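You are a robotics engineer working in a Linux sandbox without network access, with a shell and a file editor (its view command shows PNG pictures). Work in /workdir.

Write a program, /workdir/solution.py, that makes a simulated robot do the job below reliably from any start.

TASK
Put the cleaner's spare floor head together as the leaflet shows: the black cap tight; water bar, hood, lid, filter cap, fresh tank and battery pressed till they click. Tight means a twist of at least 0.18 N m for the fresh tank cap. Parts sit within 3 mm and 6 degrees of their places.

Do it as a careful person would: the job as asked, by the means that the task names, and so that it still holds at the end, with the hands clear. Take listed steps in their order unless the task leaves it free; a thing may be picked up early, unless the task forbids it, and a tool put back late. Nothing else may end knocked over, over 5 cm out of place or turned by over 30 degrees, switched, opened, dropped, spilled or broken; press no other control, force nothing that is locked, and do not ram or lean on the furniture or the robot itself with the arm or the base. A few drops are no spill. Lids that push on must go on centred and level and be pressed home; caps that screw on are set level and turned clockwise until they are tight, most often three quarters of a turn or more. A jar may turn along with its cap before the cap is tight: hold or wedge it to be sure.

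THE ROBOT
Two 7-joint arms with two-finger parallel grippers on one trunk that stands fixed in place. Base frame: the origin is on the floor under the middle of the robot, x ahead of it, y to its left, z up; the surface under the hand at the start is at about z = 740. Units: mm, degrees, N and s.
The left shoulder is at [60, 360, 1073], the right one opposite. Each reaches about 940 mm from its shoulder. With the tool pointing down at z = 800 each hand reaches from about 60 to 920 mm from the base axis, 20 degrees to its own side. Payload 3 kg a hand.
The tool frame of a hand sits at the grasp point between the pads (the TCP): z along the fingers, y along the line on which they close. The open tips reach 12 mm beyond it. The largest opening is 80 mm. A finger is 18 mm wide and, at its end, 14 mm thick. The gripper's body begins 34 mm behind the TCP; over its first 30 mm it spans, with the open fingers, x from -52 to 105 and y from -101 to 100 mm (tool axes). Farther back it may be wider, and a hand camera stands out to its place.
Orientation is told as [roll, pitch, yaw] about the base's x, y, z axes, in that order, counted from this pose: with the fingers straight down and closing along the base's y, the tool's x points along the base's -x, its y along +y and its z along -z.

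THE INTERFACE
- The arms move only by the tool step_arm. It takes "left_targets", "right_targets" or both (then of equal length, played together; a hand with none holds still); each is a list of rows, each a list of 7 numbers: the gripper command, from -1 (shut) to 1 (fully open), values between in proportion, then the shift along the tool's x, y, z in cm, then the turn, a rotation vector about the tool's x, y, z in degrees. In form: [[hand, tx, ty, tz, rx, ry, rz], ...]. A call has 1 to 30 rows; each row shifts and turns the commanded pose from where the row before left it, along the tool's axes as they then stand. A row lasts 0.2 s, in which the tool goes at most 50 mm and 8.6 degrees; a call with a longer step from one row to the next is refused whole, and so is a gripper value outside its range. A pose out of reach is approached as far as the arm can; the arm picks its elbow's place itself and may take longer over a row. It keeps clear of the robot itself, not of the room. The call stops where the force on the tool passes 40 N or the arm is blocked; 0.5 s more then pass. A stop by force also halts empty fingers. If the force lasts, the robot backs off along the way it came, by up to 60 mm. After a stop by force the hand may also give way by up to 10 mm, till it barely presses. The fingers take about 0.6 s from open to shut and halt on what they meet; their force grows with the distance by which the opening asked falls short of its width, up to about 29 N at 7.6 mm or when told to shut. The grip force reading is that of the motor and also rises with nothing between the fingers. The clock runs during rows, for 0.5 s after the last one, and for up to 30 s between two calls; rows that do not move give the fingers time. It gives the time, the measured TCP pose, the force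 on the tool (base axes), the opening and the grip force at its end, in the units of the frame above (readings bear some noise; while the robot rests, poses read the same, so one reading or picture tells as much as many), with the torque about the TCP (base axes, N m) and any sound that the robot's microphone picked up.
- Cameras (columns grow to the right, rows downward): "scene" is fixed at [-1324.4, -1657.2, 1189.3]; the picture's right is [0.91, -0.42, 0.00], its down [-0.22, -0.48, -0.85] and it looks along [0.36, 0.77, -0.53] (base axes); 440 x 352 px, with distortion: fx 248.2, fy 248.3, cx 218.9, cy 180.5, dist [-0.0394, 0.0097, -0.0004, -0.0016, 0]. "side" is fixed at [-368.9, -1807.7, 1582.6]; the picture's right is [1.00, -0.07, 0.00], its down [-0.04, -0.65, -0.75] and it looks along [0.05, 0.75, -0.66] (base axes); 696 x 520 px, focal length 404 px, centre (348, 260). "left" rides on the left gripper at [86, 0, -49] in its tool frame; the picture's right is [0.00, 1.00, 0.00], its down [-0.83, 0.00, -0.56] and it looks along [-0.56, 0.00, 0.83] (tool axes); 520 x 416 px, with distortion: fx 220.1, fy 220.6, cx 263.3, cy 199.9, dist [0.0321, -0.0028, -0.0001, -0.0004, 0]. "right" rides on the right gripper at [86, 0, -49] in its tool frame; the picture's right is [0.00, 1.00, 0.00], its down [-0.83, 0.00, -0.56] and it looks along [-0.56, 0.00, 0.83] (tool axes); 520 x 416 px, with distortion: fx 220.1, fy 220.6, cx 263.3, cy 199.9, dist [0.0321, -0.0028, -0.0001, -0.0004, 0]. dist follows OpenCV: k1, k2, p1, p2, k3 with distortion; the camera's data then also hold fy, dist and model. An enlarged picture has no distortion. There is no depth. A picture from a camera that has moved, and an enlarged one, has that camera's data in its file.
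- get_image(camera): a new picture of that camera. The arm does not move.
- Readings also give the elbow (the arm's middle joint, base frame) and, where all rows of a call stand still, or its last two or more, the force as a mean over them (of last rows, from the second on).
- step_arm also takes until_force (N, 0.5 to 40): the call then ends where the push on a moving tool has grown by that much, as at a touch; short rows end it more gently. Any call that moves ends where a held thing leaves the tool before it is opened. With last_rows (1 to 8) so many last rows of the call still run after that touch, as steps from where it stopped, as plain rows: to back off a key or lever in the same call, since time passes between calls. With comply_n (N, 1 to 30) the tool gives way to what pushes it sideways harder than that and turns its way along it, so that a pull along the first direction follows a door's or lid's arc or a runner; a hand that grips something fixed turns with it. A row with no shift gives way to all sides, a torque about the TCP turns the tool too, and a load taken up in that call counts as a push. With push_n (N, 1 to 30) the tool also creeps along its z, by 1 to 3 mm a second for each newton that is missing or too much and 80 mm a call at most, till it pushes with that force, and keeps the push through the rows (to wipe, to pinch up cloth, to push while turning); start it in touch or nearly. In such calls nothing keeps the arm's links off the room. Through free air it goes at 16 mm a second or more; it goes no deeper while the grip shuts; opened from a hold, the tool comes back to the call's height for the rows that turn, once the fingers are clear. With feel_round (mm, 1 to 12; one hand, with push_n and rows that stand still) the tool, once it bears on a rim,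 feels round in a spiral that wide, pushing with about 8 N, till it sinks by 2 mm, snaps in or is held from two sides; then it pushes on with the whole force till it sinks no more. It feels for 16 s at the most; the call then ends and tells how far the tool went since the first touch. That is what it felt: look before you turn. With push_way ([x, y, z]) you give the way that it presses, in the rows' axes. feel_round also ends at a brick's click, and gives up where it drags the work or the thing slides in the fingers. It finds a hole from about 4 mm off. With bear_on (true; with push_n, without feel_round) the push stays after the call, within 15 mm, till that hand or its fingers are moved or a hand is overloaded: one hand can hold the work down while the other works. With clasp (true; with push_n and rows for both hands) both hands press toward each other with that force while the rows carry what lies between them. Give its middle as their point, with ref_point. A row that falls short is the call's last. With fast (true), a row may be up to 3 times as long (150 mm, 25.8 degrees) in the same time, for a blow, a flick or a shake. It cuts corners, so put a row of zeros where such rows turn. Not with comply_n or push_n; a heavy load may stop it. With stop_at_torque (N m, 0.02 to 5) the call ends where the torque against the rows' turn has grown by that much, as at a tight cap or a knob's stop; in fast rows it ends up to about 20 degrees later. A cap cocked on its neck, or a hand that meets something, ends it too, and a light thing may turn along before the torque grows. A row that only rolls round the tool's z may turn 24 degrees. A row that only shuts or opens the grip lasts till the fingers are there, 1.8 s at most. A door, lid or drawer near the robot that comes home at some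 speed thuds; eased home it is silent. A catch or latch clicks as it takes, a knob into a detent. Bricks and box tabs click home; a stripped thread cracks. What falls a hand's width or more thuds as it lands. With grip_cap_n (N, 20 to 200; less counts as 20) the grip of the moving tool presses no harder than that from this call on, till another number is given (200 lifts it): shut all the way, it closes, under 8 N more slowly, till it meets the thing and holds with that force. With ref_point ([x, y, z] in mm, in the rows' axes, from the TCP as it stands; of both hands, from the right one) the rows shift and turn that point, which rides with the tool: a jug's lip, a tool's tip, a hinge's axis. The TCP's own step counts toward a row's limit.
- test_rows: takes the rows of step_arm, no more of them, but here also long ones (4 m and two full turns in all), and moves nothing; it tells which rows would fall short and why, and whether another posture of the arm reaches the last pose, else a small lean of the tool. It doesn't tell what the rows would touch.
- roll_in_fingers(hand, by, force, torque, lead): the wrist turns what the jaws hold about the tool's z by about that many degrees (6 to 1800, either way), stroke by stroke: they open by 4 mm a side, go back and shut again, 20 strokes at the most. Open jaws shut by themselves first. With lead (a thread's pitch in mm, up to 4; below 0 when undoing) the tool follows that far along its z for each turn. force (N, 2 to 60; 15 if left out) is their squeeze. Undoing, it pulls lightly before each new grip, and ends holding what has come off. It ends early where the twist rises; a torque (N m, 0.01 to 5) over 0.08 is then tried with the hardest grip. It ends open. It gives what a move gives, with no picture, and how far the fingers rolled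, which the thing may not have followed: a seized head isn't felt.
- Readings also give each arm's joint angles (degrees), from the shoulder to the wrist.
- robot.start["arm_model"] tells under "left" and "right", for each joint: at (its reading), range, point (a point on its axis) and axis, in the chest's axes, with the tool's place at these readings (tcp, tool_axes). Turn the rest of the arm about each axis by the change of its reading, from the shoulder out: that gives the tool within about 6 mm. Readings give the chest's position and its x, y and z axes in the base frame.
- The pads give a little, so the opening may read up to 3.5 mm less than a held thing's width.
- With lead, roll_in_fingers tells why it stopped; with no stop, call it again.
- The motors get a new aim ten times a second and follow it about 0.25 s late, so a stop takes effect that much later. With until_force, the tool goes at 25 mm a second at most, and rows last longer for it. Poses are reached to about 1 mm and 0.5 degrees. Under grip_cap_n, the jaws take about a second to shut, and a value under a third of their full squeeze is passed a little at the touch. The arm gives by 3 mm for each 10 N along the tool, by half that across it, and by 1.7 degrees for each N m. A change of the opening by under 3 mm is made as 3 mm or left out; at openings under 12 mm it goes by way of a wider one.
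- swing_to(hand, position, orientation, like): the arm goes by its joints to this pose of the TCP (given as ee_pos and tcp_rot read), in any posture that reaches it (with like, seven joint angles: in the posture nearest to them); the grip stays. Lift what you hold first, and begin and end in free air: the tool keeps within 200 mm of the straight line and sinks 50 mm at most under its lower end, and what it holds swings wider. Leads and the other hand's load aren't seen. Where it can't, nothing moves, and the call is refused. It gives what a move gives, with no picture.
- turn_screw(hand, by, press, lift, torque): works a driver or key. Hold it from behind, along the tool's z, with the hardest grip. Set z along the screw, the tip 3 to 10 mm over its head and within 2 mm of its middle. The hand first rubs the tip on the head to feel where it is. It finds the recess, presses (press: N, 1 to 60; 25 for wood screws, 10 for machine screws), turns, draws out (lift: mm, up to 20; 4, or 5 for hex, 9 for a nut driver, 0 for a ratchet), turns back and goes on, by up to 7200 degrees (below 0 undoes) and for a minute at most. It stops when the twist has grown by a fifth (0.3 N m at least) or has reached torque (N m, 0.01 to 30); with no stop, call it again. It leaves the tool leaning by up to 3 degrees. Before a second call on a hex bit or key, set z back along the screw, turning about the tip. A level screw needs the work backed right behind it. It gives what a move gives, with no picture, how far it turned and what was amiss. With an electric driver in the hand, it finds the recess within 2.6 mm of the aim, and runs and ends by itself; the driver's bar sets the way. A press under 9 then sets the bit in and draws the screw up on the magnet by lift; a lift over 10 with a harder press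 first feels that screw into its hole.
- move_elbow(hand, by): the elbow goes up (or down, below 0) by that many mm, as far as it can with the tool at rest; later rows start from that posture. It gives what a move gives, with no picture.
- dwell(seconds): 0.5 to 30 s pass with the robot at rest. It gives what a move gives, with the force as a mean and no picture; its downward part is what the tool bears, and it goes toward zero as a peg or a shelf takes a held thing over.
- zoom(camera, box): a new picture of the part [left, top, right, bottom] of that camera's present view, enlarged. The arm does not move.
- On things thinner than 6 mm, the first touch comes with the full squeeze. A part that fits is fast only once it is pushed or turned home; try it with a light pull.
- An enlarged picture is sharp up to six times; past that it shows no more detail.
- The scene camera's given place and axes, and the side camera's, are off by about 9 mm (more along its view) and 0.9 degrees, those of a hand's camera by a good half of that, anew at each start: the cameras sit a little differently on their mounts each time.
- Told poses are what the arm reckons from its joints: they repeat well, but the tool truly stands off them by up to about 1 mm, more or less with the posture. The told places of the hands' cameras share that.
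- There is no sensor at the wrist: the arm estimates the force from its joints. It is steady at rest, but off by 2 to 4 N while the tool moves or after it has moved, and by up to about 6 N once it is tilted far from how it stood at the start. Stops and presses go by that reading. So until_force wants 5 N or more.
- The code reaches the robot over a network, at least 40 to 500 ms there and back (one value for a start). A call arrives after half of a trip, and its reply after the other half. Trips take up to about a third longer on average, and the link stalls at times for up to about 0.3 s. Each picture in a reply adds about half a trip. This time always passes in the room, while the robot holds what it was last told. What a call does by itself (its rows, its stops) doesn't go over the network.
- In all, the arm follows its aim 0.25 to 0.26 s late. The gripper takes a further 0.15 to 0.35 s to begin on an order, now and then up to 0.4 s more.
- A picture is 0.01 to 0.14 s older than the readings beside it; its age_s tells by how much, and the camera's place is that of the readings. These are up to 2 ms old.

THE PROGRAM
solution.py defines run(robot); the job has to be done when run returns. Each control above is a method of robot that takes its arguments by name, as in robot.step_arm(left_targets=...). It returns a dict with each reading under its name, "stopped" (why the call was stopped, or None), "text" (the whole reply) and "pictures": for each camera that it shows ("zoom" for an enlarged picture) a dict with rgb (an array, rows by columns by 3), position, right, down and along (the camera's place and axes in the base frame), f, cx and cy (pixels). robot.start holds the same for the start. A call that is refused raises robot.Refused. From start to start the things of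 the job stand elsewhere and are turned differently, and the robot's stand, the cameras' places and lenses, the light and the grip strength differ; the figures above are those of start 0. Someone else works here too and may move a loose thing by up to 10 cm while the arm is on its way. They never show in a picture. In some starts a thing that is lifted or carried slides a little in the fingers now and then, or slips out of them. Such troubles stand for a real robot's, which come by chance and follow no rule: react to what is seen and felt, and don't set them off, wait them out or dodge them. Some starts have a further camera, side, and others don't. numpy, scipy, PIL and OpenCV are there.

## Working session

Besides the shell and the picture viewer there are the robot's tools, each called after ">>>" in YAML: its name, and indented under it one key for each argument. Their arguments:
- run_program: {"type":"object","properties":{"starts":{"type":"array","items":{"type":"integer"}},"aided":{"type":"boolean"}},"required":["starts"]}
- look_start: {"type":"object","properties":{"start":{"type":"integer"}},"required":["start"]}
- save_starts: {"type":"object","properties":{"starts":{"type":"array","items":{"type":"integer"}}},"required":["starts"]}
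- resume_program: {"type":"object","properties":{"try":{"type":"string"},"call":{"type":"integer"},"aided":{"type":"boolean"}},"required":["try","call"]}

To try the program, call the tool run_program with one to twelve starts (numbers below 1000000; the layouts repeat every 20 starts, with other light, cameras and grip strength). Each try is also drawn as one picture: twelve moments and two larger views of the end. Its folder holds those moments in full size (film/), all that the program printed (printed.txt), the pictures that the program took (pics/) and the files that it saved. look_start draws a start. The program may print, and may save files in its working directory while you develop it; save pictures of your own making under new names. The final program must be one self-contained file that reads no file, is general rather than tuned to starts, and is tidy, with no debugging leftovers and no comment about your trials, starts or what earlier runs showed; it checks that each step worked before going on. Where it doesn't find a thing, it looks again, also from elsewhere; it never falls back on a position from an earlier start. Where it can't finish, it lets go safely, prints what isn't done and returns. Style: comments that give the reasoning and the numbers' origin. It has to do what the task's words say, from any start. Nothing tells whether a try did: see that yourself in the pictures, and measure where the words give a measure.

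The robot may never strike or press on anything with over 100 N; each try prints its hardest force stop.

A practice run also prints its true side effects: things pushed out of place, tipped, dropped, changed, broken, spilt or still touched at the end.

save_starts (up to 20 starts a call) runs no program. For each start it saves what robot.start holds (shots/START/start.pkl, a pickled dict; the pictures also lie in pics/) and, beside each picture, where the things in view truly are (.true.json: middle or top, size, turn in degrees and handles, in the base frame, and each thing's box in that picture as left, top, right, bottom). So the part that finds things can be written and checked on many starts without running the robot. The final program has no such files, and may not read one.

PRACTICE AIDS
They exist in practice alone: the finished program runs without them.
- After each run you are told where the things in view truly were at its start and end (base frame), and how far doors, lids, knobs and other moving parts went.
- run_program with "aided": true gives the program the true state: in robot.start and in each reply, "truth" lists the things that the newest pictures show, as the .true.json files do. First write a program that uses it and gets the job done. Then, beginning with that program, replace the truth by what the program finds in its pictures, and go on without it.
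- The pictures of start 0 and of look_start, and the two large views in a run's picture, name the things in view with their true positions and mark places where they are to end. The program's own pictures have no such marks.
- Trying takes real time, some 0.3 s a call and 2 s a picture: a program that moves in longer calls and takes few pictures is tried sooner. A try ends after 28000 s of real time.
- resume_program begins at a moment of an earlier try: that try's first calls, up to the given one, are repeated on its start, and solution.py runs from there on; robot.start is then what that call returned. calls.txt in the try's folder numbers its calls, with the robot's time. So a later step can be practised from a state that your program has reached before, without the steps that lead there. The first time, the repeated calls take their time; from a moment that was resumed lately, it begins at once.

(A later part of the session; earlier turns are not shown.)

```bash
cd /workdir; ls; ls src dev; wc -l src/*; cat build.py
```

```text
build.py
dev
pics
runs
shots
solution.py
src
start0
dev:
Mleft.pkl
Mright.pkl
__pycache__
arm.py
ba.py
ba2.py
cal1.py
cal2.py
cal_chassis.pkl
cal_finger.pkl
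core.py
data.py
delta18.pkl
ex.py
found.pkl
found_107.pkl
found_119.pkl
geo.py
gt.pkl
harness.py
hooks.py
job.py
m_chassis.py
m_parts.py
mont.py
ov.py
p_chassis.pkl
p_left2.pkl
p_left3.pkl
p_right.pkl
p_right2.pkl
parts.py
pfit.py
rec.py
see.py
sheet.py
sheet0.png
sheet1.png
sheet2.png
sheet3.png
sheet4.png
sol.py
t.png
t.py
t2.png
t2.py
t_new.py
t_survey.py
tab.py
tri.py
vw.py

src:
1_geometry.py
2_shapes.py
3_vision.py
4_arm.py
5_parts.py
6_job.py
   83 src/1_geometry.py
  223 src/2_shapes.py
  412 src/3_vision.py
  183 src/4_arm.py
  154 src/5_parts.py
  669 src/6_job.py
 1724 total
"""python3 build.py dev [RUN/state_N.pkl] | final"""
import sys,glob,re
L=''.join(open(f).read() for f in sorted(glob.glob('/workdir/src/[0-9]_*.py'))).split('\n')
dev='\n'.join(l for l in L if not l.endswith('#FINAL'))
head="import sys; sys.path.insert(0,'/workdir/dev')\nimport hooks\nfrom hooks import attach,say,show,debug,keep,restore\n"
tail="\nhooks.G.update(globals())\n"
open('/workdir/dev/sol.py','w').write(head+dev+tail)
if sys.argv[1]=='final': open('/workdir/solution.py','w').write('\n'.join(re.sub(r'\s*#FINAL$','',l) for l in L if not l.endswith('#DEV')))
elif sys.argv[1]=='dev': open('/workdir/solution.py','w').write(head+dev+tail+(f"hooks.resume({sys.argv[2]!r})\n" if len(sys.argv)>2 else '')+(open(sys.argv[3]).read() if len(sys.argv)>3 else ''))
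```

```bash
cd /workdir; cat src/1_geometry.py src/2_shapes.py
```

```text
"""Assemble the cleaner's spare floor head.

Every thing of the job has a small solid model. The hand cameras find the things by matching the models'
edges and colours, and the same models tell where the hand has room. Each part is sighted from close by,
gripped, measured in the fingers together with its seat, lowered until it touches, and then proved: by
its click, by the twist that it bears, or by another look. What goes wrong is looked at and tried again.

Units are mm, degrees and N. A pose is a 4 x 4 matrix, in the base frame unless said otherwise.
"""
import re
from dataclasses import dataclass
from functools import cached_property

import cv2
import numpy as np
from numpy.linalg import inv, norm
from scipy.spatial import cKDTree
from scipy.spatial.transform import Rotation

# ---------------------------------------------------------------------------------------------- geometry

TABLE = 740.0                       # height of the work top, from the task
TRAY = 4.0                          # a tray's floor lies this much higher
UP = np.array([0, 0, 1.0])
LEVEL = np.eye(3)
DOWN = np.diag([-1.0, 1, -1])       # the tool's axes with the fingers straight down
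CORNERS = np.array([[i, j, k] for i in (0, 1) for j in (0, 1) for k in (0, 1)])


def turn(axes, degrees):
    return Rotation.from_euler(axes, degrees, degrees=True).as_matrix()


def spin(vector):
    """Rotation matrix of a rotation vector in degrees."""
    return cv2.Rodrigues(np.radians(np.asarray(vector, float)))[0]


def rotvec(rotation):
    return Rotation.from_matrix(rotation).as_rotvec(degrees=True)


def unit(v):
    return v / np.maximum(norm(v, axis=-1, keepdims=True), 1e-9)


def swing(a, b):
    """The shortest rotation, as a vector, that takes the direction a to b."""
    across = np.cross(a, b)
    return unit(across) * np.degrees(np.arctan2(norm(across), np.dot(a, b)))


def pose(position=(0, 0, 0), rotation=LEVEL):
    matrix = np.eye(4)
    matrix[:3, :3], matrix[:3, 3] = rotation, position
    return matrix


def nudge(step):
    """The pose of a shift (step[:3]) and a rotation vector (step[3:6])."""
    return pose(step[:3], spin(step[3:6]))


def shifted(place, by):
    return pose(place[:3, 3] + by, place[:3, :3])


def lifted(place, height):
    return shifted(place, UP * height)


def apply(place, points):
    return np.asarray(points, float) @ place[:3, :3].T + place[:3, 3]


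def distance(a, b):
    return norm(a[:3, 3] - b[:3, 3])


def angle(a, b):
    return norm(rotvec(a[:3, :3].T @ b[:3, :3]))


# ------------------------------------------------------------------------------------------------ shapes

class Solid:
    """A skin stretched over a stack of closed rings. Its colours are those of the first end, each band
    and the last end; the colour 'mark' is a print, which gives edges but no surface."""

    def __init__(self, rings, colour, closed=(True, True)):
        self.rings, self.closed = np.array(rings, float), closed
        self.colours = colour if isinstance(colour, list) else [colour] * (len(rings) + 1)

    def at(self, position=(0, 0, 0), rotation=LEVEL):
        rings = self.rings @ rotation.T + position
        return Solid(rings if np.linalg.det(rotation) > 0 else rings[:, ::-1], self.colours, self.closed)

    def normals(self):
        """Outward normals: of the first end, of each band's facets, and of the last end."""
        rings, onward = self.rings, np.roll(self.rings, -1, 1)
        bands = unit(np.cross(onward[:-1] - rings[1:], onward[1:] - rings[:-1]))
        first, last = (unit(np.cross(rings[k], onward[k]).sum(0)) for k in (0, -1))
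        return -first, bands, last

    def edges(self):
        """Each edge's two ends, the normals of the two faces that meet in it, and its colour."""
        rings, (first, bands, last) = self.rings, self.normals()
        # An open end stands on a level surface or lies in one.
        ends = [np.broadcast_to(n if closed else UP, bands[:1].shape) for n, closed in zip((first, last), self.closed)]
        faces = np.concatenate([ends[0], bands, ends[1]])
        pairs = ((rings, rings[:-1]), (np.roll(rings, -1, 1), rings[1:]),
                 (faces[:-1], np.roll(bands, 1, 1)), (faces[1:], bands))
        colours = np.repeat(self.colours[1:] + self.colours[1:-1], rings.shape[1])
        return [np.concatenate(pair).reshape(-1, 3) for pair in pairs] + [colours]

    def patches(self, step):
        """Points about a step apart over each band and closed end, with their normals and colours."""
        rings, onward, (first, bands, last) = self.rings, np.roll(self.rings, -1, 1), self.normals()
        sides = norm(onward - rings, axis=2)
        for k, normals in enumerate(bands):
            counts = (sides[k:k + 2].max(0) / step).astype(int) + 1
            facet = np.repeat(np.arange(len(counts)), counts)
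            along = np.concatenate([(np.arange(n) + .5) / n for n in counts])[:, None]
            low, high = (rings[i, facet] * (1 - along) + onward[i, facet] * along for i in (k, k + 1))
            rows = int(norm(rings[k + 1] - rings[k], axis=1).max() / step) + 1
            points = np.concatenate([low + (high - low) * (i + .5) / rows for i in range(rows)])
            yield points, np.tile(normals[facet], (rows, 1)), np.full(len(points), self.colours[k + 1])
        for k, normal in ((0, first), (-1, last)):
            if self.closed[k]:
                longest = unit((onward[k] - rings[k])[sides[k].argmax()])
                basis = np.array([longest, np.cross(normal, longest)])
                flat = (rings[k] - rings[k, 0]) @ basis.T
                counts = (np.ptp(flat, axis=0) / step).astype(int) + 1
                cell, inside = np.ptp(flat, axis=0) / counts, np.zeros(counts[::-1], np.uint8)
                cv2.fillPoly(inside, [np.round(((flat - flat.min(0)) / cell - .5) * 16).astype(np.int32)], 1, shift=4)
                points = rings[k, 0] + (flat.min(0) + (np.argwhere(inside)[:, ::-1] + .5) * cell) @ basis
                yield points, np.tile(normal, (len(points), 1)), np.full(len(points), self.colours[k])


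OPEN = (False, False)


def lathe(profile, colour, closed=(True, True)):
    """A body of revolution about z, from (radius, height) pairs."""
    around = np.arange(32) * np.pi / 16
    return Solid([np.c_[r * np.cos(around), r * np.sin(around), np.full(32, z)] for r, z in profile], colour, closed)


def block(half_x, half_y, radius, profile, colour, closed=(True, True)):
    """A block with rounded corners, from (inset, height) pairs."""
    rings, around = [], np.linspace(0, np.pi / 2, 6)
    for inset, z in profile:
        r = max(radius - inset, .2)
        corner = np.c_[half_x - inset - r + r * np.cos(around), half_y - inset - r + r * np.sin(around)]
        rings.append(np.c_[np.vstack([corner, corner[::-1] * [-1, 1], -corner, corner[::-1] * [1, -1]]), np.full(24, z)])
    return Solid(rings, colour, closed)


def prism(section, x0, x1, colour):
    return Solid([[(x, y, z) for y, z in section] for x in (x0, x1)], colour)


def box(x0, x1, y0, y1, z0, z1, colour):
    return prism([(y0, z0), (y1, z0), (y1, z1), (y0, z1)], x0, x1, colour)


def axled(half_profile, colours):
    """A body of revolution about x that is alike at both ends."""
    profile = [(r, -x) for r, x in half_profile[::-1]] + half_profile
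    return lathe(profile, colours[:0:-1] + colours).at(rotation=np.array([[0, 0, 1.0], [1, 0, 0], [0, 1, 0]]))


def fork(x0, x1, y0, y1, top, y, half, floor):
    """A wall of the chassis with a flared slot for an axle."""
    return prism([(y0, 8), (y1, 8), (y1, top), (y + half + 3, top), (y + half, top - 5), (y + half, floor),
                  (y - half, floor), (y - half, top - 5), (y - half - 3, top), (y0, top)], x0, x1, 'slate')


def bay(half_x, half_y, radius, top, wall, colour):
    """A flared rim on the chassis' deck."""
    return block(half_x, half_y, radius, [(0, 22), (0, top), (.4 * wall, top), (wall, top - wall), (wall, 22)], colour, OPEN)


def mirrored(*solids):
    return [*solids, *(solid.at(rotation=np.diag([-1.0, 1, 1])) for solid in solids)]


class Model:
    """A thing's solids as points: one each mm along the edges, and one each step over the skin."""

    def __init__(self, solids, step=1.2):
        self.solids, self.step = solids, step
        starts, ends, lefts, rights, colours = map(np.concatenate, zip(*(solid.edges() for solid in solids)))
        lengths = norm(ends - starts, axis=1)
        run = np.cumsum(lengths)
        stations = np.arange(.5, run[-1])
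        i = np.searchsorted(run, stations)
        self.tangent = unit(ends - starts)[i]
        self.edge = ends[i] - self.tangent * (run[i] - stations)[:, None]
        self.left, self.right, self.edge_colour = lefts[i], rights[i], colours[i]
        self.sharp = (self.left * self.right).sum(1) < .9       # gentler folds show only as an outline
        self.printed = self.edge_colour == 'mark'
        self.group = abs(self.tangent).argmax(1) + 3 * self.printed
        patches = [patch for solid in solids if solid.colours[0] != 'mark' for patch in solid.patches(step)]
        self.skin, self.normal, self.colour = map(np.concatenate, zip(*patches))
        self.low, self.high = self.skin.min(0), self.skin.max(0)
        self.middle, self.size = (self.low + self.high) / 2, self.high - self.low
        main = solids[0].colours[-1]
        self.bold = main if main in ('orange', 'red', 'green', 'blue', 'yellow') else None


# Dimensions as measured on the things. A part's origin is the middle of its underside (of a wheel or a
# roller: of its axle), with z up as it is fitted. The chassis' origin lies on the table under its middle;
# its x points to the bay marked DIRTY and its y to the rear.
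MODELS = dict(
    chassis=Model([
        block(136, 84, 6, [(0, 8), (0, 21), (1, 22)], 'slate').at((0, 8, 0)),
        box(-4, 4, -122, -75.2, 8, 42, 'slate'),
        *mirrored(
            fork(124.3, 132.1, -130, -58, 52, -102, 5.5, 20), box(132.1, 135.7, -130, -58, 8, 52, 'teal'),
            fork(4, 11.8, -122, -75.2, 42, -102, 5.5, 20),
            bay(52.8, 6.8, 3, 32, 2, 'slate').at((68, -67, 0)),
            lathe([(8, 22), (8, 34), (5.7, 34), (4.2, 32.5), (4.2, 22)], 'blue', OPEN).at((100, -38, 0)),
            *(solid.at((92, 0, 0)) for solid in mirrored(
                fork(9.1, 17, 91.2, 130, 32, 116, 4.5, 18.5), box(17, 19.9, 91.2, 130, 8, 32, 'slate')))),
        bay(31.7, 51.7, 5.2, 40, 3, 'teal').at((92, 32, 0)),
        bay(29.7, 51.7, 5.2, 40, 3, 'teal').at((-92, 32, 0)),
        bay(25.5, 33.5, 5.1, 36, 3, 'teal').at((0, 14, 0)),
        block(25, 15, 8, [(0, 22), (0, 31.5), (3, 34.5)], 'slate').at((0, 72, 0)),
        lathe([(16, 34.5), (16, 76), (12.9, 76), (11.9, 75), (11.9, 34.5)], 'steel', OPEN).at((0, 72, 0))], 1.5),
    leaflet=Model([box(-212, 212, 0, 1, 0, 300, 'paper').at((0, 0, 3), turn('x', -30)),
                   box(-212, 212, 2, 190, 0, 2, 'paper')], 3),
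    wheel=Model([axled([(22, 6.5), (20.5, 8), (15, 8), (15, 8.1), (4, 8.1), (4, 14), (3, 15)],
                       ['tyre'] * 3 + ['hub'] * 2 + ['steel'] * 3)]),
    roller=Model([axled([(23, 50), (21, 52), (21, 53), (5, 53), (5, 62)], ['fleece'] * 2 + ['teal'] * 2 + ['steel'] * 2)]),
    comb=Model([box(-50, 50, -4, 4, 0, 28, 'orange'),
                *(box(x - 1.1, x + 1.1, -4, 4, 20, 28, 'mark') for x in np.linspace(-45.7, 45.7, 18))]),
    bar=Model([block(115, 7.1, 2.9, [(0, 10.7), (0, 23.2), (.8, 24)], 'blue'),
               *mirrored(lathe([(3.8, 0), (3.8, 10.7)], 'blue').at((100, 0, 0))),
               *(lathe([(1.4, 24), (1.4, 24.1)], 'mark').at((x, 0, 0)) for x in range(-90, 91, 20))]),
    hood=Model([prism([(-40, 0), (39.5, 0), (39.5, 16.3), (30, 19.7), (15, 21.9), (0, 22.7), (-15, 21.9),
                       (-30, 19.7), (-40, 16.3)], -139.5, 139.5, 'teal'),
                block(22, 10, 4, [(0, 22.7), (0, 36), (2, 38)], 'grey'),
                box(-136.5, 136.5, -36.3, -27.1, 19.4, 20.4, 'white'), box(-136.5, 136.5, -41.3, -40, 1, 14.3, 'white')]),
    dirty=Model([block(28, 48, 4.4, [(0, 0), (0, 78), (1.8, 78), (1.8, 4)], 'smoke'),
                 block(28.2, 48.2, 4.4, [(0, 67.6), (0, 73.9)], 'smoke', OPEN)]),
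    basket=Model([block(24.3, 44.2, 4, [(0, 0), (0, 23.5), (3, 23.5), (3, 3.8)], 'yellow'),
                  lathe([(4.9, 3.8), (4.9, 64), (2.9, 66)], 'yellow')]),
    float=Model([lathe([(5.6, 0), (16, 0), (16, 23), (15, 24), (7.6, 24), (5.6, 22), (5.6, 0)], 'red', OPEN)]),
    lid=Model([block(25.8, 45, 3, [(0, 0), (0, 6)], 'lid'), block(28, 48, 5, [(0, 6), (0, 13.8), (.9, 14.7)], 'lid'),
               lathe([(20.9, 14.7), (20.9, 25.3), (19.6, 27), (19.2, 27), (17.9, 25.7), (17.9, 14.7)], 'lid', OPEN)]),
    foam=Model([lathe([(17.3, 0), (17.3, 20.8), (16.1, 22)], 'green')]),
    filter_cap=Model([lathe([(24.7, 0), (24.7, 26), (23.7, 27)], 'white'),
                      *(lathe([(r + 1.6, 27), (r + 1.6, 27.1), (r, 27.1), (r, 27)], 'mark', OPEN)
                        for r in (4.2, 9.2, 14.2, 19.2))]),
    fresh=Model([block(25.7, 47.6, 7, [(0, 0), (0, 23.7)], 'base'),
                 block(25.7, 47.6, 7, [(0, 23.7), (0, 66.9), (3.1, 70)], 'milk', (False, True)),
                 lathe([(16.8, 70), (16.8, 87.2), (14.1, 87.2), (14.1, 70.1)], 'milk', OPEN).at((0, -23, 0))]),
    sieve=Model([lathe([(13.4, 0), (13.4, 15), (16.4, 15), (16.4, 23), (12.8, 23), (11.8, 22), (11.8, 2)],
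                       ['mesh'] * 2 + ['blue'] * 6)]),
    cap=Model([lathe([(21, 0), (21, 25.5), (20.5, 26)], 'black')]),
    battery=Model([block(22.1, 30.1, 4.5, [(0, 0), (0, 40)], 'base'),
                   block(22.1, 30.1, 4.5, [(0, 40), (0, 46.1), (1.9, 48)], 'grey', (False, True)),
                   *(box(-9.9, 9.9, y - 2.8, y + 2.8, 48, 48.3, 'teal') for y in (-19, 19))]))


def hand_boxes(opening):
    """The hand as boxes in the tool frame, (low, high) along x, y and z: each finger from its tip back,
    the body, its plug, the camera and the wrist. From the task's figures and the fingers' own outline."""
    finger = [(-8.8, 8.8, 0, 14.3, -6.5, 12), (-9.5, 9.5, 7.5, 19, -12, -6.5),
              (-10, 10, 10, 22, -17, -12), (-10.5, 10.5, 12.5, 25, -34, -17)]
    half = opening / 2
    boxes = [(x0, x1, y0 + half, y1 + half, z0, z1) for x0, x1, y0, y1, z0, z1 in finger]
    boxes += [(x0, x1, -y1, -y0, z0, z1) for x0, x1, y0, y1, z0, z1 in boxes]
    boxes += [(-23, 23, -102, 102, -55, -34), (-31, 31, -102, 102, -110, -55), (-52, -29, -18, 18, -83, -45),
              (23, 115, -16, 16, -90, -45), (-55, 55, -55, 55, -260, -100)]
    return np.array(boxes, float).reshape(-1, 3, 2)


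def corners(boxes):
    return boxes[..., [0, 1, 2], CORNERS]


def gap_to_points(tool, opening, points, enough=10):
    """How near the hand comes to the points (below 0: how far they reach into it), up to enough."""
    boxes, gap = hand_boxes(opening), enough
    lowest = apply(tool, corners(boxes))[..., 2].min()
    local = apply(inv(tool), points[points[:, 2] > lowest - enough])
    local = local[((local > boxes[:, :, 0].min(0) - enough) & (local < boxes[:, :, 1].max(0) + enough)).all(1)]
    for bounds in boxes:
        near = local[(local[:, 2] > bounds[2, 0] - enough) & (local[:, 2] < bounds[2, 1] + enough)]
        if len(near):
            out = np.maximum(bounds[:, 0] - near, near - bounds[:, 1])
            gap = min(gap, np.where(out.max(1) > 0, norm(np.maximum(out, 0), axis=1), out.max(1)).min())
    return gap


def clearance(tool, opening, points):
    """The hand's least distance from the points and the trays' floor, here and on its way straight up."""
    gap = apply(tool, corners(hand_boxes(opening)))[..., 2].min() - TABLE - TRAY
    for height in (0, 30, 70):
        if gap > 0:
            gap = min(gap, gap_to_points(lifted(tool, height), opening, points))
    return gap
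```

```bash
cd /workdir; cat src/3_vision.py
```

```text
# ------------------------------------------------------------------------------------------------ vision

# A colour is (brightness, red over green, green over blue), all as logarithms, so that shade changes
# only the first. The wooden top fills most of a view and so gives each camera's colour cast.
WOOD = np.array([.26, .37])
COLOURS = dict(
    slate=(4.1, 0, -.02), steel=(4.4, .02, .01), lid=(4.2, .02, 0), black=(3.7, .02, 0), base=(3.8, .01, 0),
    tyre=(4.55, .03, .02), mesh=(4.2, .03, 0), grey=(4.8, -.01, -.01), smoke=(4.65, .01, .05),
    white=(5.1, .02, .04), hub=(5.0, .03, .04), fleece=(5.1, 0, .03), milk=(5.1, .02, -.03), paper=(5.0, .03, .07),
    teal=(4.3, -.7, 0), blue=(4.5, -.37, -.39), orange=(4.3, .6, .6), yellow=(4.4, .17, .9), red=(4.55, .9, .11),
    green=(4.55, -.65, .49))


def sample(image, pixels):
    return cv2.remap(image, np.asarray(pixels, np.float32), None, cv2.INTER_LINEAR)


class View:
    """A picture, with its camera's pose and lens."""

    def __init__(self, picture, place=None, cast=(0, 0)):
        self.rgb, self.pose, self.cast = picture['rgb'], place, cast
        self.focus = np.array([picture['f'], picture.get('fy', picture['f'])])
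        self.centre = np.array([picture['cx'], picture['cy']])
        self.distortion = picture.get('dist', [0] * 5)
        self.size = np.array(self.rgb.shape[1::-1])
        self.free = np.ones(self.rgb.shape[:2], np.uint8)       # 0 where the hand is in the way
        self.likenesses = {}

    @property
    def eye(self):
        return self.pose[:3, 3]

    def local(self, points):
        return (np.asarray(points, float) - self.eye) @ self.pose[:3, :3]

    def project(self, points):
        local = self.local(points)
        depth = np.maximum(local[..., 2], 1e-3)
        x, y = local[..., 0] / depth, local[..., 1] / depth
        k1, k2, p1, p2, k3 = self.distortion
        if k1:
            r = np.minimum(x * x + y * y, 4)        # the lens polynomial holds only near the picture
            gain = 1 + r * (k1 + r * (k2 + r * k3))
            x, y = x * gain + 2 * p1 * x * y + p2 * (r + 2 * x * x), y * gain + p1 * (r + 2 * y * y) + 2 * p2 * x * y
        return np.stack([x, y], -1) * self.focus + self.centre

    def inside(self, pixels, margin=0):
        return ((pixels >= margin) & (pixels <= self.size - 1 - margin)).all(-1)

    def is_free(self, pixels):
        column, row = pixels.round().astype(int).T
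        return self.free[row, column] > 0

    def blank(self, points):
        """Leave out what the hull of the points hides."""
        points = points[self.local(points)[:, 2] > 1]
        if len(points):
            cv2.fillConvexPoly(self.free, cv2.convexHull(self.project(points).round().astype(np.int32)), 0)

    @cached_property
    def smooth(self):
        return cv2.GaussianBlur(self.rgb.astype(np.float32), (0, 0), .7)

    @cached_property
    def contrast(self):
        """What edges are sought in: log brightness and two log colour ratios, with dark grain damped."""
        return np.log(self.smooth + 20) @ np.float32([[.33, 1.2, 0], [.34, -1.2, -1.2], [.33, 0, 1.2]])

    @cached_property
    def tones(self):
        return np.log(self.smooth + 8) @ np.float32([[1 / 3, 1, 0], [1 / 3, -1, 1], [1 / 3, 0, -1]])

    def colour_cast(self):
        """How far the commonest tint near that of wood is off it, found by mean shift."""
        tints, mode = self.tones[self.free > 0][:, 1:], WOOD + .04
        for width in (.1, .08, .06, .05, .04, .04, .04):
            weights = np.exp(-((tints - mode) ** 2).sum(1) / 2 / width ** 2)
            mode = np.average(tints, 0, weights * (tints.sum(1) > mode.sum() - .15) + 1e-12)   # the trays are paler
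        return mode - WOOD

    def tint_along(self, tint):
        """Each pixel's tint along a given one, and across it."""
        a, b = unit(np.array(tint))
        tints = self.tones[..., 1:] - self.cast
        return tints @ [a, b], tints @ [b, -a]

    @cached_property
    def ground(self):
        """How well each pixel passes for wood or tray, plus a little for anything else."""
        along, across = self.tint_along(WOOD)
        return .05 + np.exp(-(((along - np.clip(along, .15, .5)) / .04) ** 2 + (across / .045) ** 2
                              + ((self.tones[..., 0] - 4.65) / .5) ** 2) / 2)

    def likeness(self, colour):
        """From 0 to 1 for each pixel: how much better it passes for this colour than for the ground."""
        if colour not in self.likenesses:
            brightness, *tint = COLOURS[colour]
            strength, darker = norm(tint), self.tones[..., 0] - brightness
            if strength < .2:
                miss = (((self.tones[..., 1:] - self.cast - tint) / .05) ** 2).sum(-1) + (darker / .35) ** 2
            else:
                # Gloss pales a strong colour, but pale orange would be wood.
                along, across = self.tint_along(tint)
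                allowed = np.clip(along, strength * (.8 if colour == 'orange' else .45), 2 * strength)
                miss = ((along - allowed) / .06) ** 2 + (across / (.04 + .12 * abs(along))) ** 2 + (darker / .8) ** 2
            like = np.exp(-miss / 2)
            self.likenesses[colour] = (like / (like + self.ground)).astype(np.float32)
        return self.likenesses[colour]

    def depth_map(self, points, cell):
        """The distance to the nearest of the points, in square cells of so many pixels."""
        pixels = self.project(points)
        seen = self.inside(pixels)
        column, row = (pixels[seen] / cell).astype(int).T
        width, height = (self.size / cell).astype(int) + 1
        nearest = np.full(width * height, 1e4, np.float32)
        np.minimum.at(nearest, row * width + column, norm(points[seen] - self.eye, axis=1).astype(np.float32))
        return nearest.reshape(height, width)

    def cover(self, points):
        """A depth map, in cells of 2 pixels, of a sparse cloud whose points are spread to 2.5 mm."""
        points = points[self.local(points)[:, 2] > 20]
        spread = 2.5 * self.focus[0] / self.local(points)[:, 2] / 2
        spread = np.ceil(1.3 ** np.ceil(np.log(spread) / np.log(1.3))).astype(int)     # a few sizes do
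        nearest = self.depth_map(points[:0], 2)
        for size in np.unique(spread):
            nearest = np.minimum(nearest, cv2.erode(self.depth_map(points[spread == size], 2), np.ones((size, size), np.uint8)))
        return nearest

    def visible_edges(self, model, place, cover=None):
        """The model's edge points, about 4 pixels apart, that nothing hides: itself, the cover or the hand."""
        points, sight = apply(place, model.edge), apply(inv(place), self.eye) - model.edge
        pixels, ranges, sight = self.project(points), norm(sight, axis=1), unit(sight)
        left, right = (model.left * sight).sum(1), (model.right * sight).sum(1)
        i = np.flatnonzero(np.where(model.sharp, np.maximum(left, right) > .03, left * right < 0)
                           & self.inside(pixels, 3) & (abs((model.tangent * sight).sum(1)) < .95))
        if not len(i):
            return i
        scale = self.focus[0] / max(np.percentile(self.local(points[i])[:, 2], 10), 20)
        i, cell = i[::max(1, int(4 / scale))], 1.25 * model.step * scale
        own = cv2.dilate(self.depth_map(apply(place, model.skin - .4 * model.normal), cell),
                         cv2.getStructuringElement(cv2.MORPH_CROSS, (3, 3)))
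        seen = self.is_free(pixels[i]) & (ranges[i] < own[tuple((pixels[i, ::-1] / cell).astype(int).T)] + 1)
        if cover is not None:
            seen &= ranges[i] < cover[tuple((pixels[i, ::-1] / 2).astype(int).T)] + 6
        return i[seen]

    def find_edges(self, points, tangents, reach, keep=10):
        """Search across each model edge, so many mm either way, for the strongest edges of the picture.
        Gives the direction of search in space, the finds' offsets and strengths, and the mm in a pixel."""
        pixels = self.project(points)
        slope = np.stack([self.project(points + step) - pixels for step in np.eye(3) * .1], -1) * 10
        along = unit(np.einsum('nij,nj->ni', slope, tangents))
        across = along[:, ::-1] * [1, -1]
        direction = np.einsum('ni,nij->nj', across, slope)
        grain = 1 / norm(direction, axis=1)
        half = max(int(np.ceil(reach / np.median(grain))), 2) + 2
        steps = np.arange(-half, half + 1)
        line = pixels[:, None] + across[:, None] * steps[:, None]
        profile = sum(cv2.remap(self.contrast, (line + along[:, None] * side).astype(np.float32), None,
                                cv2.INTER_LINEAR, borderMode=cv2.BORDER_REPLICATE) for side in (-1.5, 0, 1.5)) / 3
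        rise = norm(profile[:, 2:] - profile[:, :-2], axis=2)
        before, peak, after = rise[:, :-2], rise[:, 1:-1], rise[:, 2:]
        # A step of 6 % counts half; beyond that, contrast tells little more.
        strength = np.where((peak > before) & (peak >= after), peak ** 2 / (peak ** 2 + .06 ** 2), 0)
        offset = (steps[2:-2] + .5 * (before - after) / np.minimum(before - 2 * peak + after, -1e-6)) * grain[:, None]
        strength, offset = (np.pad(x, ((0, 0), (0, keep))) for x in (strength, np.where(strength > 0, offset, 0)))
        best = np.argsort(-strength, 1)[:, :keep]
        return unit(direction), np.take_along_axis(offset, best, 1), np.take_along_axis(strength, best, 1), grain


def balanced(groups):
    """Weights by which a thing's few end edges count nearly as much as its many long ones."""
    weights = (np.bincount(groups)[groups] + 3.0) ** -.75
    return weights / weights.sum()


def agreement(slopes, offsets, strengths, weights, reach, tolerance):
    """A quick function that tells, for many trial moves at once, the share of edges that they meet."""
    some = slice(None, None, len(slopes) // 600 + 1)
    slopes, weights = slopes[some], weights[some] / weights[some].sum()
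    grid = np.arange(-reach - tolerance, reach + tolerance, tolerance / 3)
    table = (strengths[some, :, None] * np.exp(-((offsets[some, :, None] - grid) / tolerance) ** 2 / 2)).max(1)

    def share(moves):
        cells = np.clip(((moves @ slopes.T - grid[0]) * 3 / tolerance + .5).astype(int), 0, len(grid) - 1)
        return table[np.arange(len(slopes)), cells] @ weights
    return share


def best_move(share, spread):
    """A random search, ever narrower about the best trials, with a slight liking for small moves."""
    def score(moves):
        return share(moves) - .004 * ((moves / spread) ** 2).sum(-1)
    random = np.random.default_rng(0)
    moves = random.normal(size=(3000, 6)) * spread * random.uniform(.2, 1.5, (3000, 1))
    moves = moves[np.argsort(-score(moves))[:24]]
    for width in (.4, .25, .15, .08):
        trials = moves[:, None] + random.normal(size=(24, 60, 6)) * spread * width * np.linspace(0, 1.5, 60)[:, None]
        moves = trials[np.arange(24), score(trials).argmax(1)]
    return moves[score(moves).argmax()]


def refine(slopes, offsets, strengths, grain, spread, expected, widths):
    """Least squares with soft matches, over narrowing widths. Gives the move and how well each edge is met."""
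    move, prior = np.zeros(len(spread)), np.diag(1 / np.square(spread))
    for width in widths:
        variance = width ** 2 + (grain / 2) ** 2
        match = strengths * np.exp(-(offsets - (slopes @ move)[:, None]) ** 2 / (2 * variance[:, None]))
        total = match.sum(1)
        # An edge may have no match at all (0.15); neighbours along an edge err together (0.1).
        weight = .1 * total / (total + .15) / variance
        target = (match * offsets).sum(1) / np.maximum(total, 1e-12)
        move = np.linalg.solve((slopes.T * weight) @ slopes + prior, slopes.T @ (weight * target) + prior @ expected)
    return move, match.max(1)


def model_edges(view, model, place, cover, reach):
    """find_edges for a model. Also gives the points, and their groups for weighing."""
    i = view.visible_edges(model, place, cover)
    if len(i) < 8:
        return None
    points, sight = apply(place, model.edge[i]), apply(inv(place), view.eye) - model.edge[i]
    direction, offsets, strengths, grain = view.find_edges(points, model.tangent[i] @ place[:3, :3].T, reach)
    outline = (((model.left[i] * sight).sum(1) > 0) != ((model.right[i] * sight).sum(1) > 0)) & ~model.printed[i]
    if model.bold:
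        # A bold colour has to end at the outline: that tells a comb's end from its teeth.
        outward = np.sign(((model.left[i] + model.right[i]) @ place[:3, :3].T * direction).sum(1))
        step = (outward * np.maximum(2.5 * grain, 1))[:, None]
        inner, outer = (sample(view.likeness(model.bold), view.project(points[:, None] + direction[:, None] * at[..., None]))
                        for at in (offsets - step, offsets + step))
        coloured = outline & (model.edge_colour[i] == model.bold)
        strengths[coloured] *= np.clip(.25 + 1.5 * (inner - outer), .2, 1)[coloured]
    return points, direction, offsets, strengths, grain, model.group[i] + 6 * outline


def fit(things, views, spread, reach, fine, hiding=None, frame=None):
    """Lay things, (model, pose) pairs that move as one, on the pictures' edges.

    spread is how far they may be off (x, y, z and turns about them, in the given frame), reach how far
    edges are sought, fine the last matching width, and hiding a cloud of what may stand before them.
    Gives the move, to be put before their poses, and the share of edges met: about a half to three
    quarters for a thing that is there, a quarter or less by chance."""
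    model, place = things[0]
    frame = pose(apply(place, model.middle)) if frame is None else frame
    # A seventh unknown lets the model grow by its own error, a quarter mm, which would else read as depth.
    spread, moved, move = np.r_[spread, .25 / norm(model.size)], np.zeros(7), np.eye(4)
    covers = [None if hiding is None else view.cover(hiding) for view in views]
    tolerance = max(reach / 8, 1.5 * fine)
    for stage, span in enumerate((reach, 2.5 * tolerance, 3 * fine)):
        rows = []
        for view, cover in zip(views, covers):
            for model, place in things:
                found = model_edges(view, model, move @ place, cover, span)
                if found:
                    points, direction, *finds = found
                    turning = np.radians(np.cross(points - frame[:3, 3], direction))
                    growing = ((points - apply(move @ place, model.middle)) * direction).sum(1)
                    rows.append((np.c_[direction @ frame[:3, :3], turning @ frame[:3, :3], growing], *finds))
        if not rows:
            return move, 0.0
        slopes, offsets, strengths, grain, groups = map(np.concatenate, zip(*rows))
        if stage == 0:
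            step = best_move(agreement(slopes[:, :6], offsets, strengths, balanced(groups), reach, tolerance), spread[:6])
        else:
            step, met = refine(slopes, offsets, strengths, grain, spread, -moved, np.linspace(span / 3, fine, 4))
        moved[:6] += step[:6]
        move = frame @ nudge(step) @ inv(frame) @ move
    return move, met @ balanced(groups)


def colour_match(model, place, views, region=True):
    """From 0 to 1: how well the pictures show the model's colours, over a region of its skin.
    Small patches count by the root of their area, so that a stripe or a band matters."""
    some = np.flatnonzero(np.broadcast_to(region, len(model.skin)))
    some = some[::len(some) // 700 + 1]
    points, normals, sums = apply(place, model.skin[some]), model.normal[some] @ place[:3, :3].T, {}
    for view in views:
        pixels, facing = view.project(points), (unit(view.eye - points) * normals).sum(1)
        i = np.flatnonzero(view.inside(pixels, 1) & (facing > 0))
        if len(i):
            cell = 2.5 * view.focus[0] / max(view.local(points[i])[:, 2].mean(), 20)
            nearest = view.depth_map(apply(place, model.skin), cell)[tuple((pixels[i, ::-1] / cell).astype(int).T)]
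            i = i[(norm(points[i] - view.eye, axis=1) < nearest + 5) & view.is_free(pixels[i])]
        for colour in set(model.colour[some[i]]):
            j = i[model.colour[some[i]] == colour]
            like = view.likeness(colour)[tuple(pixels[j, ::-1].round().astype(int).T)]
            sums[colour] = sums.get(colour, 0) + np.array([like @ facing[j], facing[j].sum()])
    return sum(like / area ** .5 for like, area in sums.values()) / (sum(area ** .5 for _, area in sums.values()) + 1e-9)


class Sweep:
    """Pictures from above, laid onto level planes over a stretch of the table. What truly lies in a plane
    falls on the same cells in all of them, so a model can be slid over the stack to find its like."""
    CELL, PLANES_APART = 3.0, 6.0

    def __init__(self, views, low, high):
        self.views, self.low = views, np.array(low, float)
        self.xy = np.stack(np.meshgrid(*(np.arange(a, b, self.CELL) for a, b in zip(low, high)), indexing='ij'), -1)
        self.shape, self.planes, self.layers, self.grain = self.xy.shape[:2], {}, {}, []
        for view in views:
            # Edges as complex numbers of twice their angle, so that dark-light and light-dark are alike.
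            dx, dy = (cv2.Sobel(view.contrast, -1, *order, scale=.25) for order in ((1, 0), (0, 1)))
            edges = ((dx + 1j * dy) ** 2).sum(-1)
            edges /= abs(edges) + .1 ** 2
            blur = max(.6, 1.3 * view.focus[0] / (view.eye[2] - TABLE))
            self.grain.append(cv2.GaussianBlur(np.dstack([edges.real, edges.imag]).astype(np.float32), (0, 0), blur))

    def plane(self, level):
        """Each view's pixels for the cells of a plane, and its say there: the steeper, the more."""
        if level not in self.planes:
            points = np.dstack([self.xy, np.full(self.shape, TABLE + level * self.PLANES_APART)])
            pixels = [view.project(points).astype(np.float32) for view in self.views]
            says = [sample(view.free.astype(np.float32), at) * (unit(view.eye - points)[..., 2] ** 4).astype(np.float32)
                    for view, at in zip(self.views, pixels)]
            self.planes[level] = pixels, says / (sum(says) + .05)
        return self.planes[level]

    def layer(self, level, what):
        """The edges ('edge'), or the likeness to a colour, in a plane."""
        if (level, what) not in self.layers:
            total = 0
            for view, grain, pixels, say in zip(self.views, self.grain, *self.plane(level)):
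                if what == 'edge':
                    edges = sample(grain, pixels) @ np.complex64([1, 1j])
                    normal = np.sqrt(edges)
                    x, y = (d[..., 0] * normal.real + d[..., 1] * normal.imag for d in np.gradient(pixels, axis=(0, 1)))
                    total = total + say * abs(edges) * (x + 1j * y) ** 2 / (x * x + y * y + 1e-9)
                else:
                    total = total + say * sample(view.likeness(what), pixels)
            self.layers[level, what] = total
        return self.layers[level, what]

    def cells(self, points):
        return ((points[:, :2] - self.low) / self.CELL).round().astype(np.int32)

    def scan(self, model, rest, floor, yaws):
        """Slide the model, resting so at this height, over all cells in each yaw of a range. Gives the
        best score for each cell, and a function for the pose that goes with it."""
        skin = model.skin @ rest.T
        foot = np.r_[(skin.min(0) + skin.max(0))[:2] / 2, skin[:, 2].min() - floor]
        skin, edge, tangent = skin - foot, model.edge @ rest.T - foot, model.tangent @ rest.T
        radius = norm(skin[:, :2], axis=1).max()

        # Of what shows from above, 90 edge points and 50 of the skin stand for the model.
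        def column(points):
            return tuple((points[:, :2] / 2 + radius / 2 + 2).round().astype(int).T)
        top = np.zeros((int(radius) + 6,) * 2)
        np.maximum.at(top, column(skin), skin[:, 2])
        left, right = model.left @ rest[2], model.right @ rest[2]
        lines = np.flatnonzero(np.where(model.sharp, np.maximum(left, right) > .3, (left > 0) != (right > 0))
                               & ~model.printed & (abs(tangent[:, 2]) < .6) & (edge[:, 2] < floor + 130)
                               & (edge[:, 2] > cv2.erode(top, np.ones((3, 3)))[column(edge)] - 1))
        lines = lines[np.searchsorted(np.cumsum(balanced(model.group[lines])), np.linspace(.005, .995, 90))]
        faces = np.flatnonzero((model.normal @ rest[2] > .3) & (skin[:, 2] > top[column(skin)] - 3 - model.step)
                               & (skin[:, 2] < floor + 130))
        faces = np.random.default_rng(0).choice(faces, 50)
        margin, padded = int(radius / self.CELL) + 2, {}

        def under(point, what):
            key = round((point[2] - TABLE) / self.PLANES_APART), what
            if key not in padded:
                padded[key] = np.pad(self.layer(*key), margin)
            i, j = (point[:2] / self.CELL).round().astype(int) + margin
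            return padded[key][i:i + self.shape[0], j:j + self.shape[1]]
        best, best_yaw = np.full(self.shape, -1.0), np.zeros(self.shape)
        step = np.clip(230 / radius, 2, 12)        # the model's rim moves 4 mm from one yaw to the next
        for yaw in np.linspace(*yaws, int(np.ptp(yaws) / step) + 1, endpoint=False):
            turned = turn('z', yaw).T
            normals = (-(tangent[lines] @ turned @ [1, -1j, 0]) ** 2).astype(np.complex64)
            edges = sum(under(point, 'edge') * n for point, n in zip(edge[lines] @ turned, normals)).real / len(lines)
            colours = sum(map(under, skin[faces] @ turned, model.colour[faces])) / len(faces)
            score = edges * (colours + .2)
            best_yaw[score > best], best = yaw, np.maximum(best, score)
        return best, lambda i, j: pose([*self.xy[i, j], 0], turn('z', best_yaw[i, j])) @ pose(-foot, rest)


# The hand camera in the tool frame as the task gives it, and the ends of the straight edges of a finger
# that it sees, with the fingers shut.
MOUNT = pose((86, 0, -49), turn('xyz', [-34.23, 0, 90]))
FINGER_EDGES = np.array([
    [(6.8, 2.1, 11), (8.1, 11.9, 10.4)], [(9.3, 9.2, 9), (9.55, 9.15, -4)], [(7.5, 7.75, -6.4), (-8, 7.75, -6.4)],
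    [(-8.05, 2, -5.9), (-8.1, 6.5, -6)], [(9.35, 14.2, 7.5), (9.45, 14.2, -4.5)], [(9.55, 15.5, -6.35), (10.85, 23.5, -20.3)],
    [(-8.25, 7.75, -6.45), (-9, 12.95, -15.45)], [(11.05, 25, -23), (11.05, 25.05, -29)]])


def find_mount(shots):
    """Where the camera truly sits on the hand, from (view, opening) pairs that show the fingers. It may be
    some 6 mm and 0.6 degrees off its given place, far more than the seats allow. Also gives the share met."""
    def finds(mount, reach):
        rows = []
        for view, opening in shots:
            starts, ends = (np.r_[x, x * [1, -1, 1]] for x in (FINGER_EDGES + [0, opening / 2, 0]).transpose(1, 0, 2))
            points = np.concatenate([starts + t * (ends - starts) for t in np.linspace(.05, .95, 10)])
            view.pose = mount
            seen = view.inside(view.project(points), 3)
            direction, *rest = view.find_edges(points[seen], np.tile(unit(ends - starts), (10, 1))[seen], reach, 14)
            direction = direction @ mount[:3, :3]
            rows.append((-np.c_[direction, np.radians(np.cross(view.local(points[seen]), direction))], *rest))
        return [np.concatenate(x) for x in zip(*rows)]
    slopes, offsets, strengths, _ = finds(MOUNT, 22)
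    shifts = np.stack(np.meshgrid(*[np.arange(-19.5, 20, 1.5)] * 3), -1).reshape(-1, 3)
    mount = MOUNT @ pose(shifts[agreement(slopes[:, :3], offsets, strengths, np.ones(len(slopes)), 22, 1.0)(shifts).argmax()])
    for reach, widths in ((3, (1.5, 1.2, 1, 1)), (2, (.8, .6, .5, .5)), (1.5, (.5, .4, .3)),
                          (1, (.3, .2, .15)), (1, (.15, .1, .1, .1))):
        given = inv(mount) @ MOUNT
        step, met = refine(*finds(mount, reach), [6] * 3 + [.6] * 3, np.r_[given[:3, 3], rotvec(given[:3, :3])], widths)
        mount = mount @ nudge(step)
    return mount, met.mean()
```

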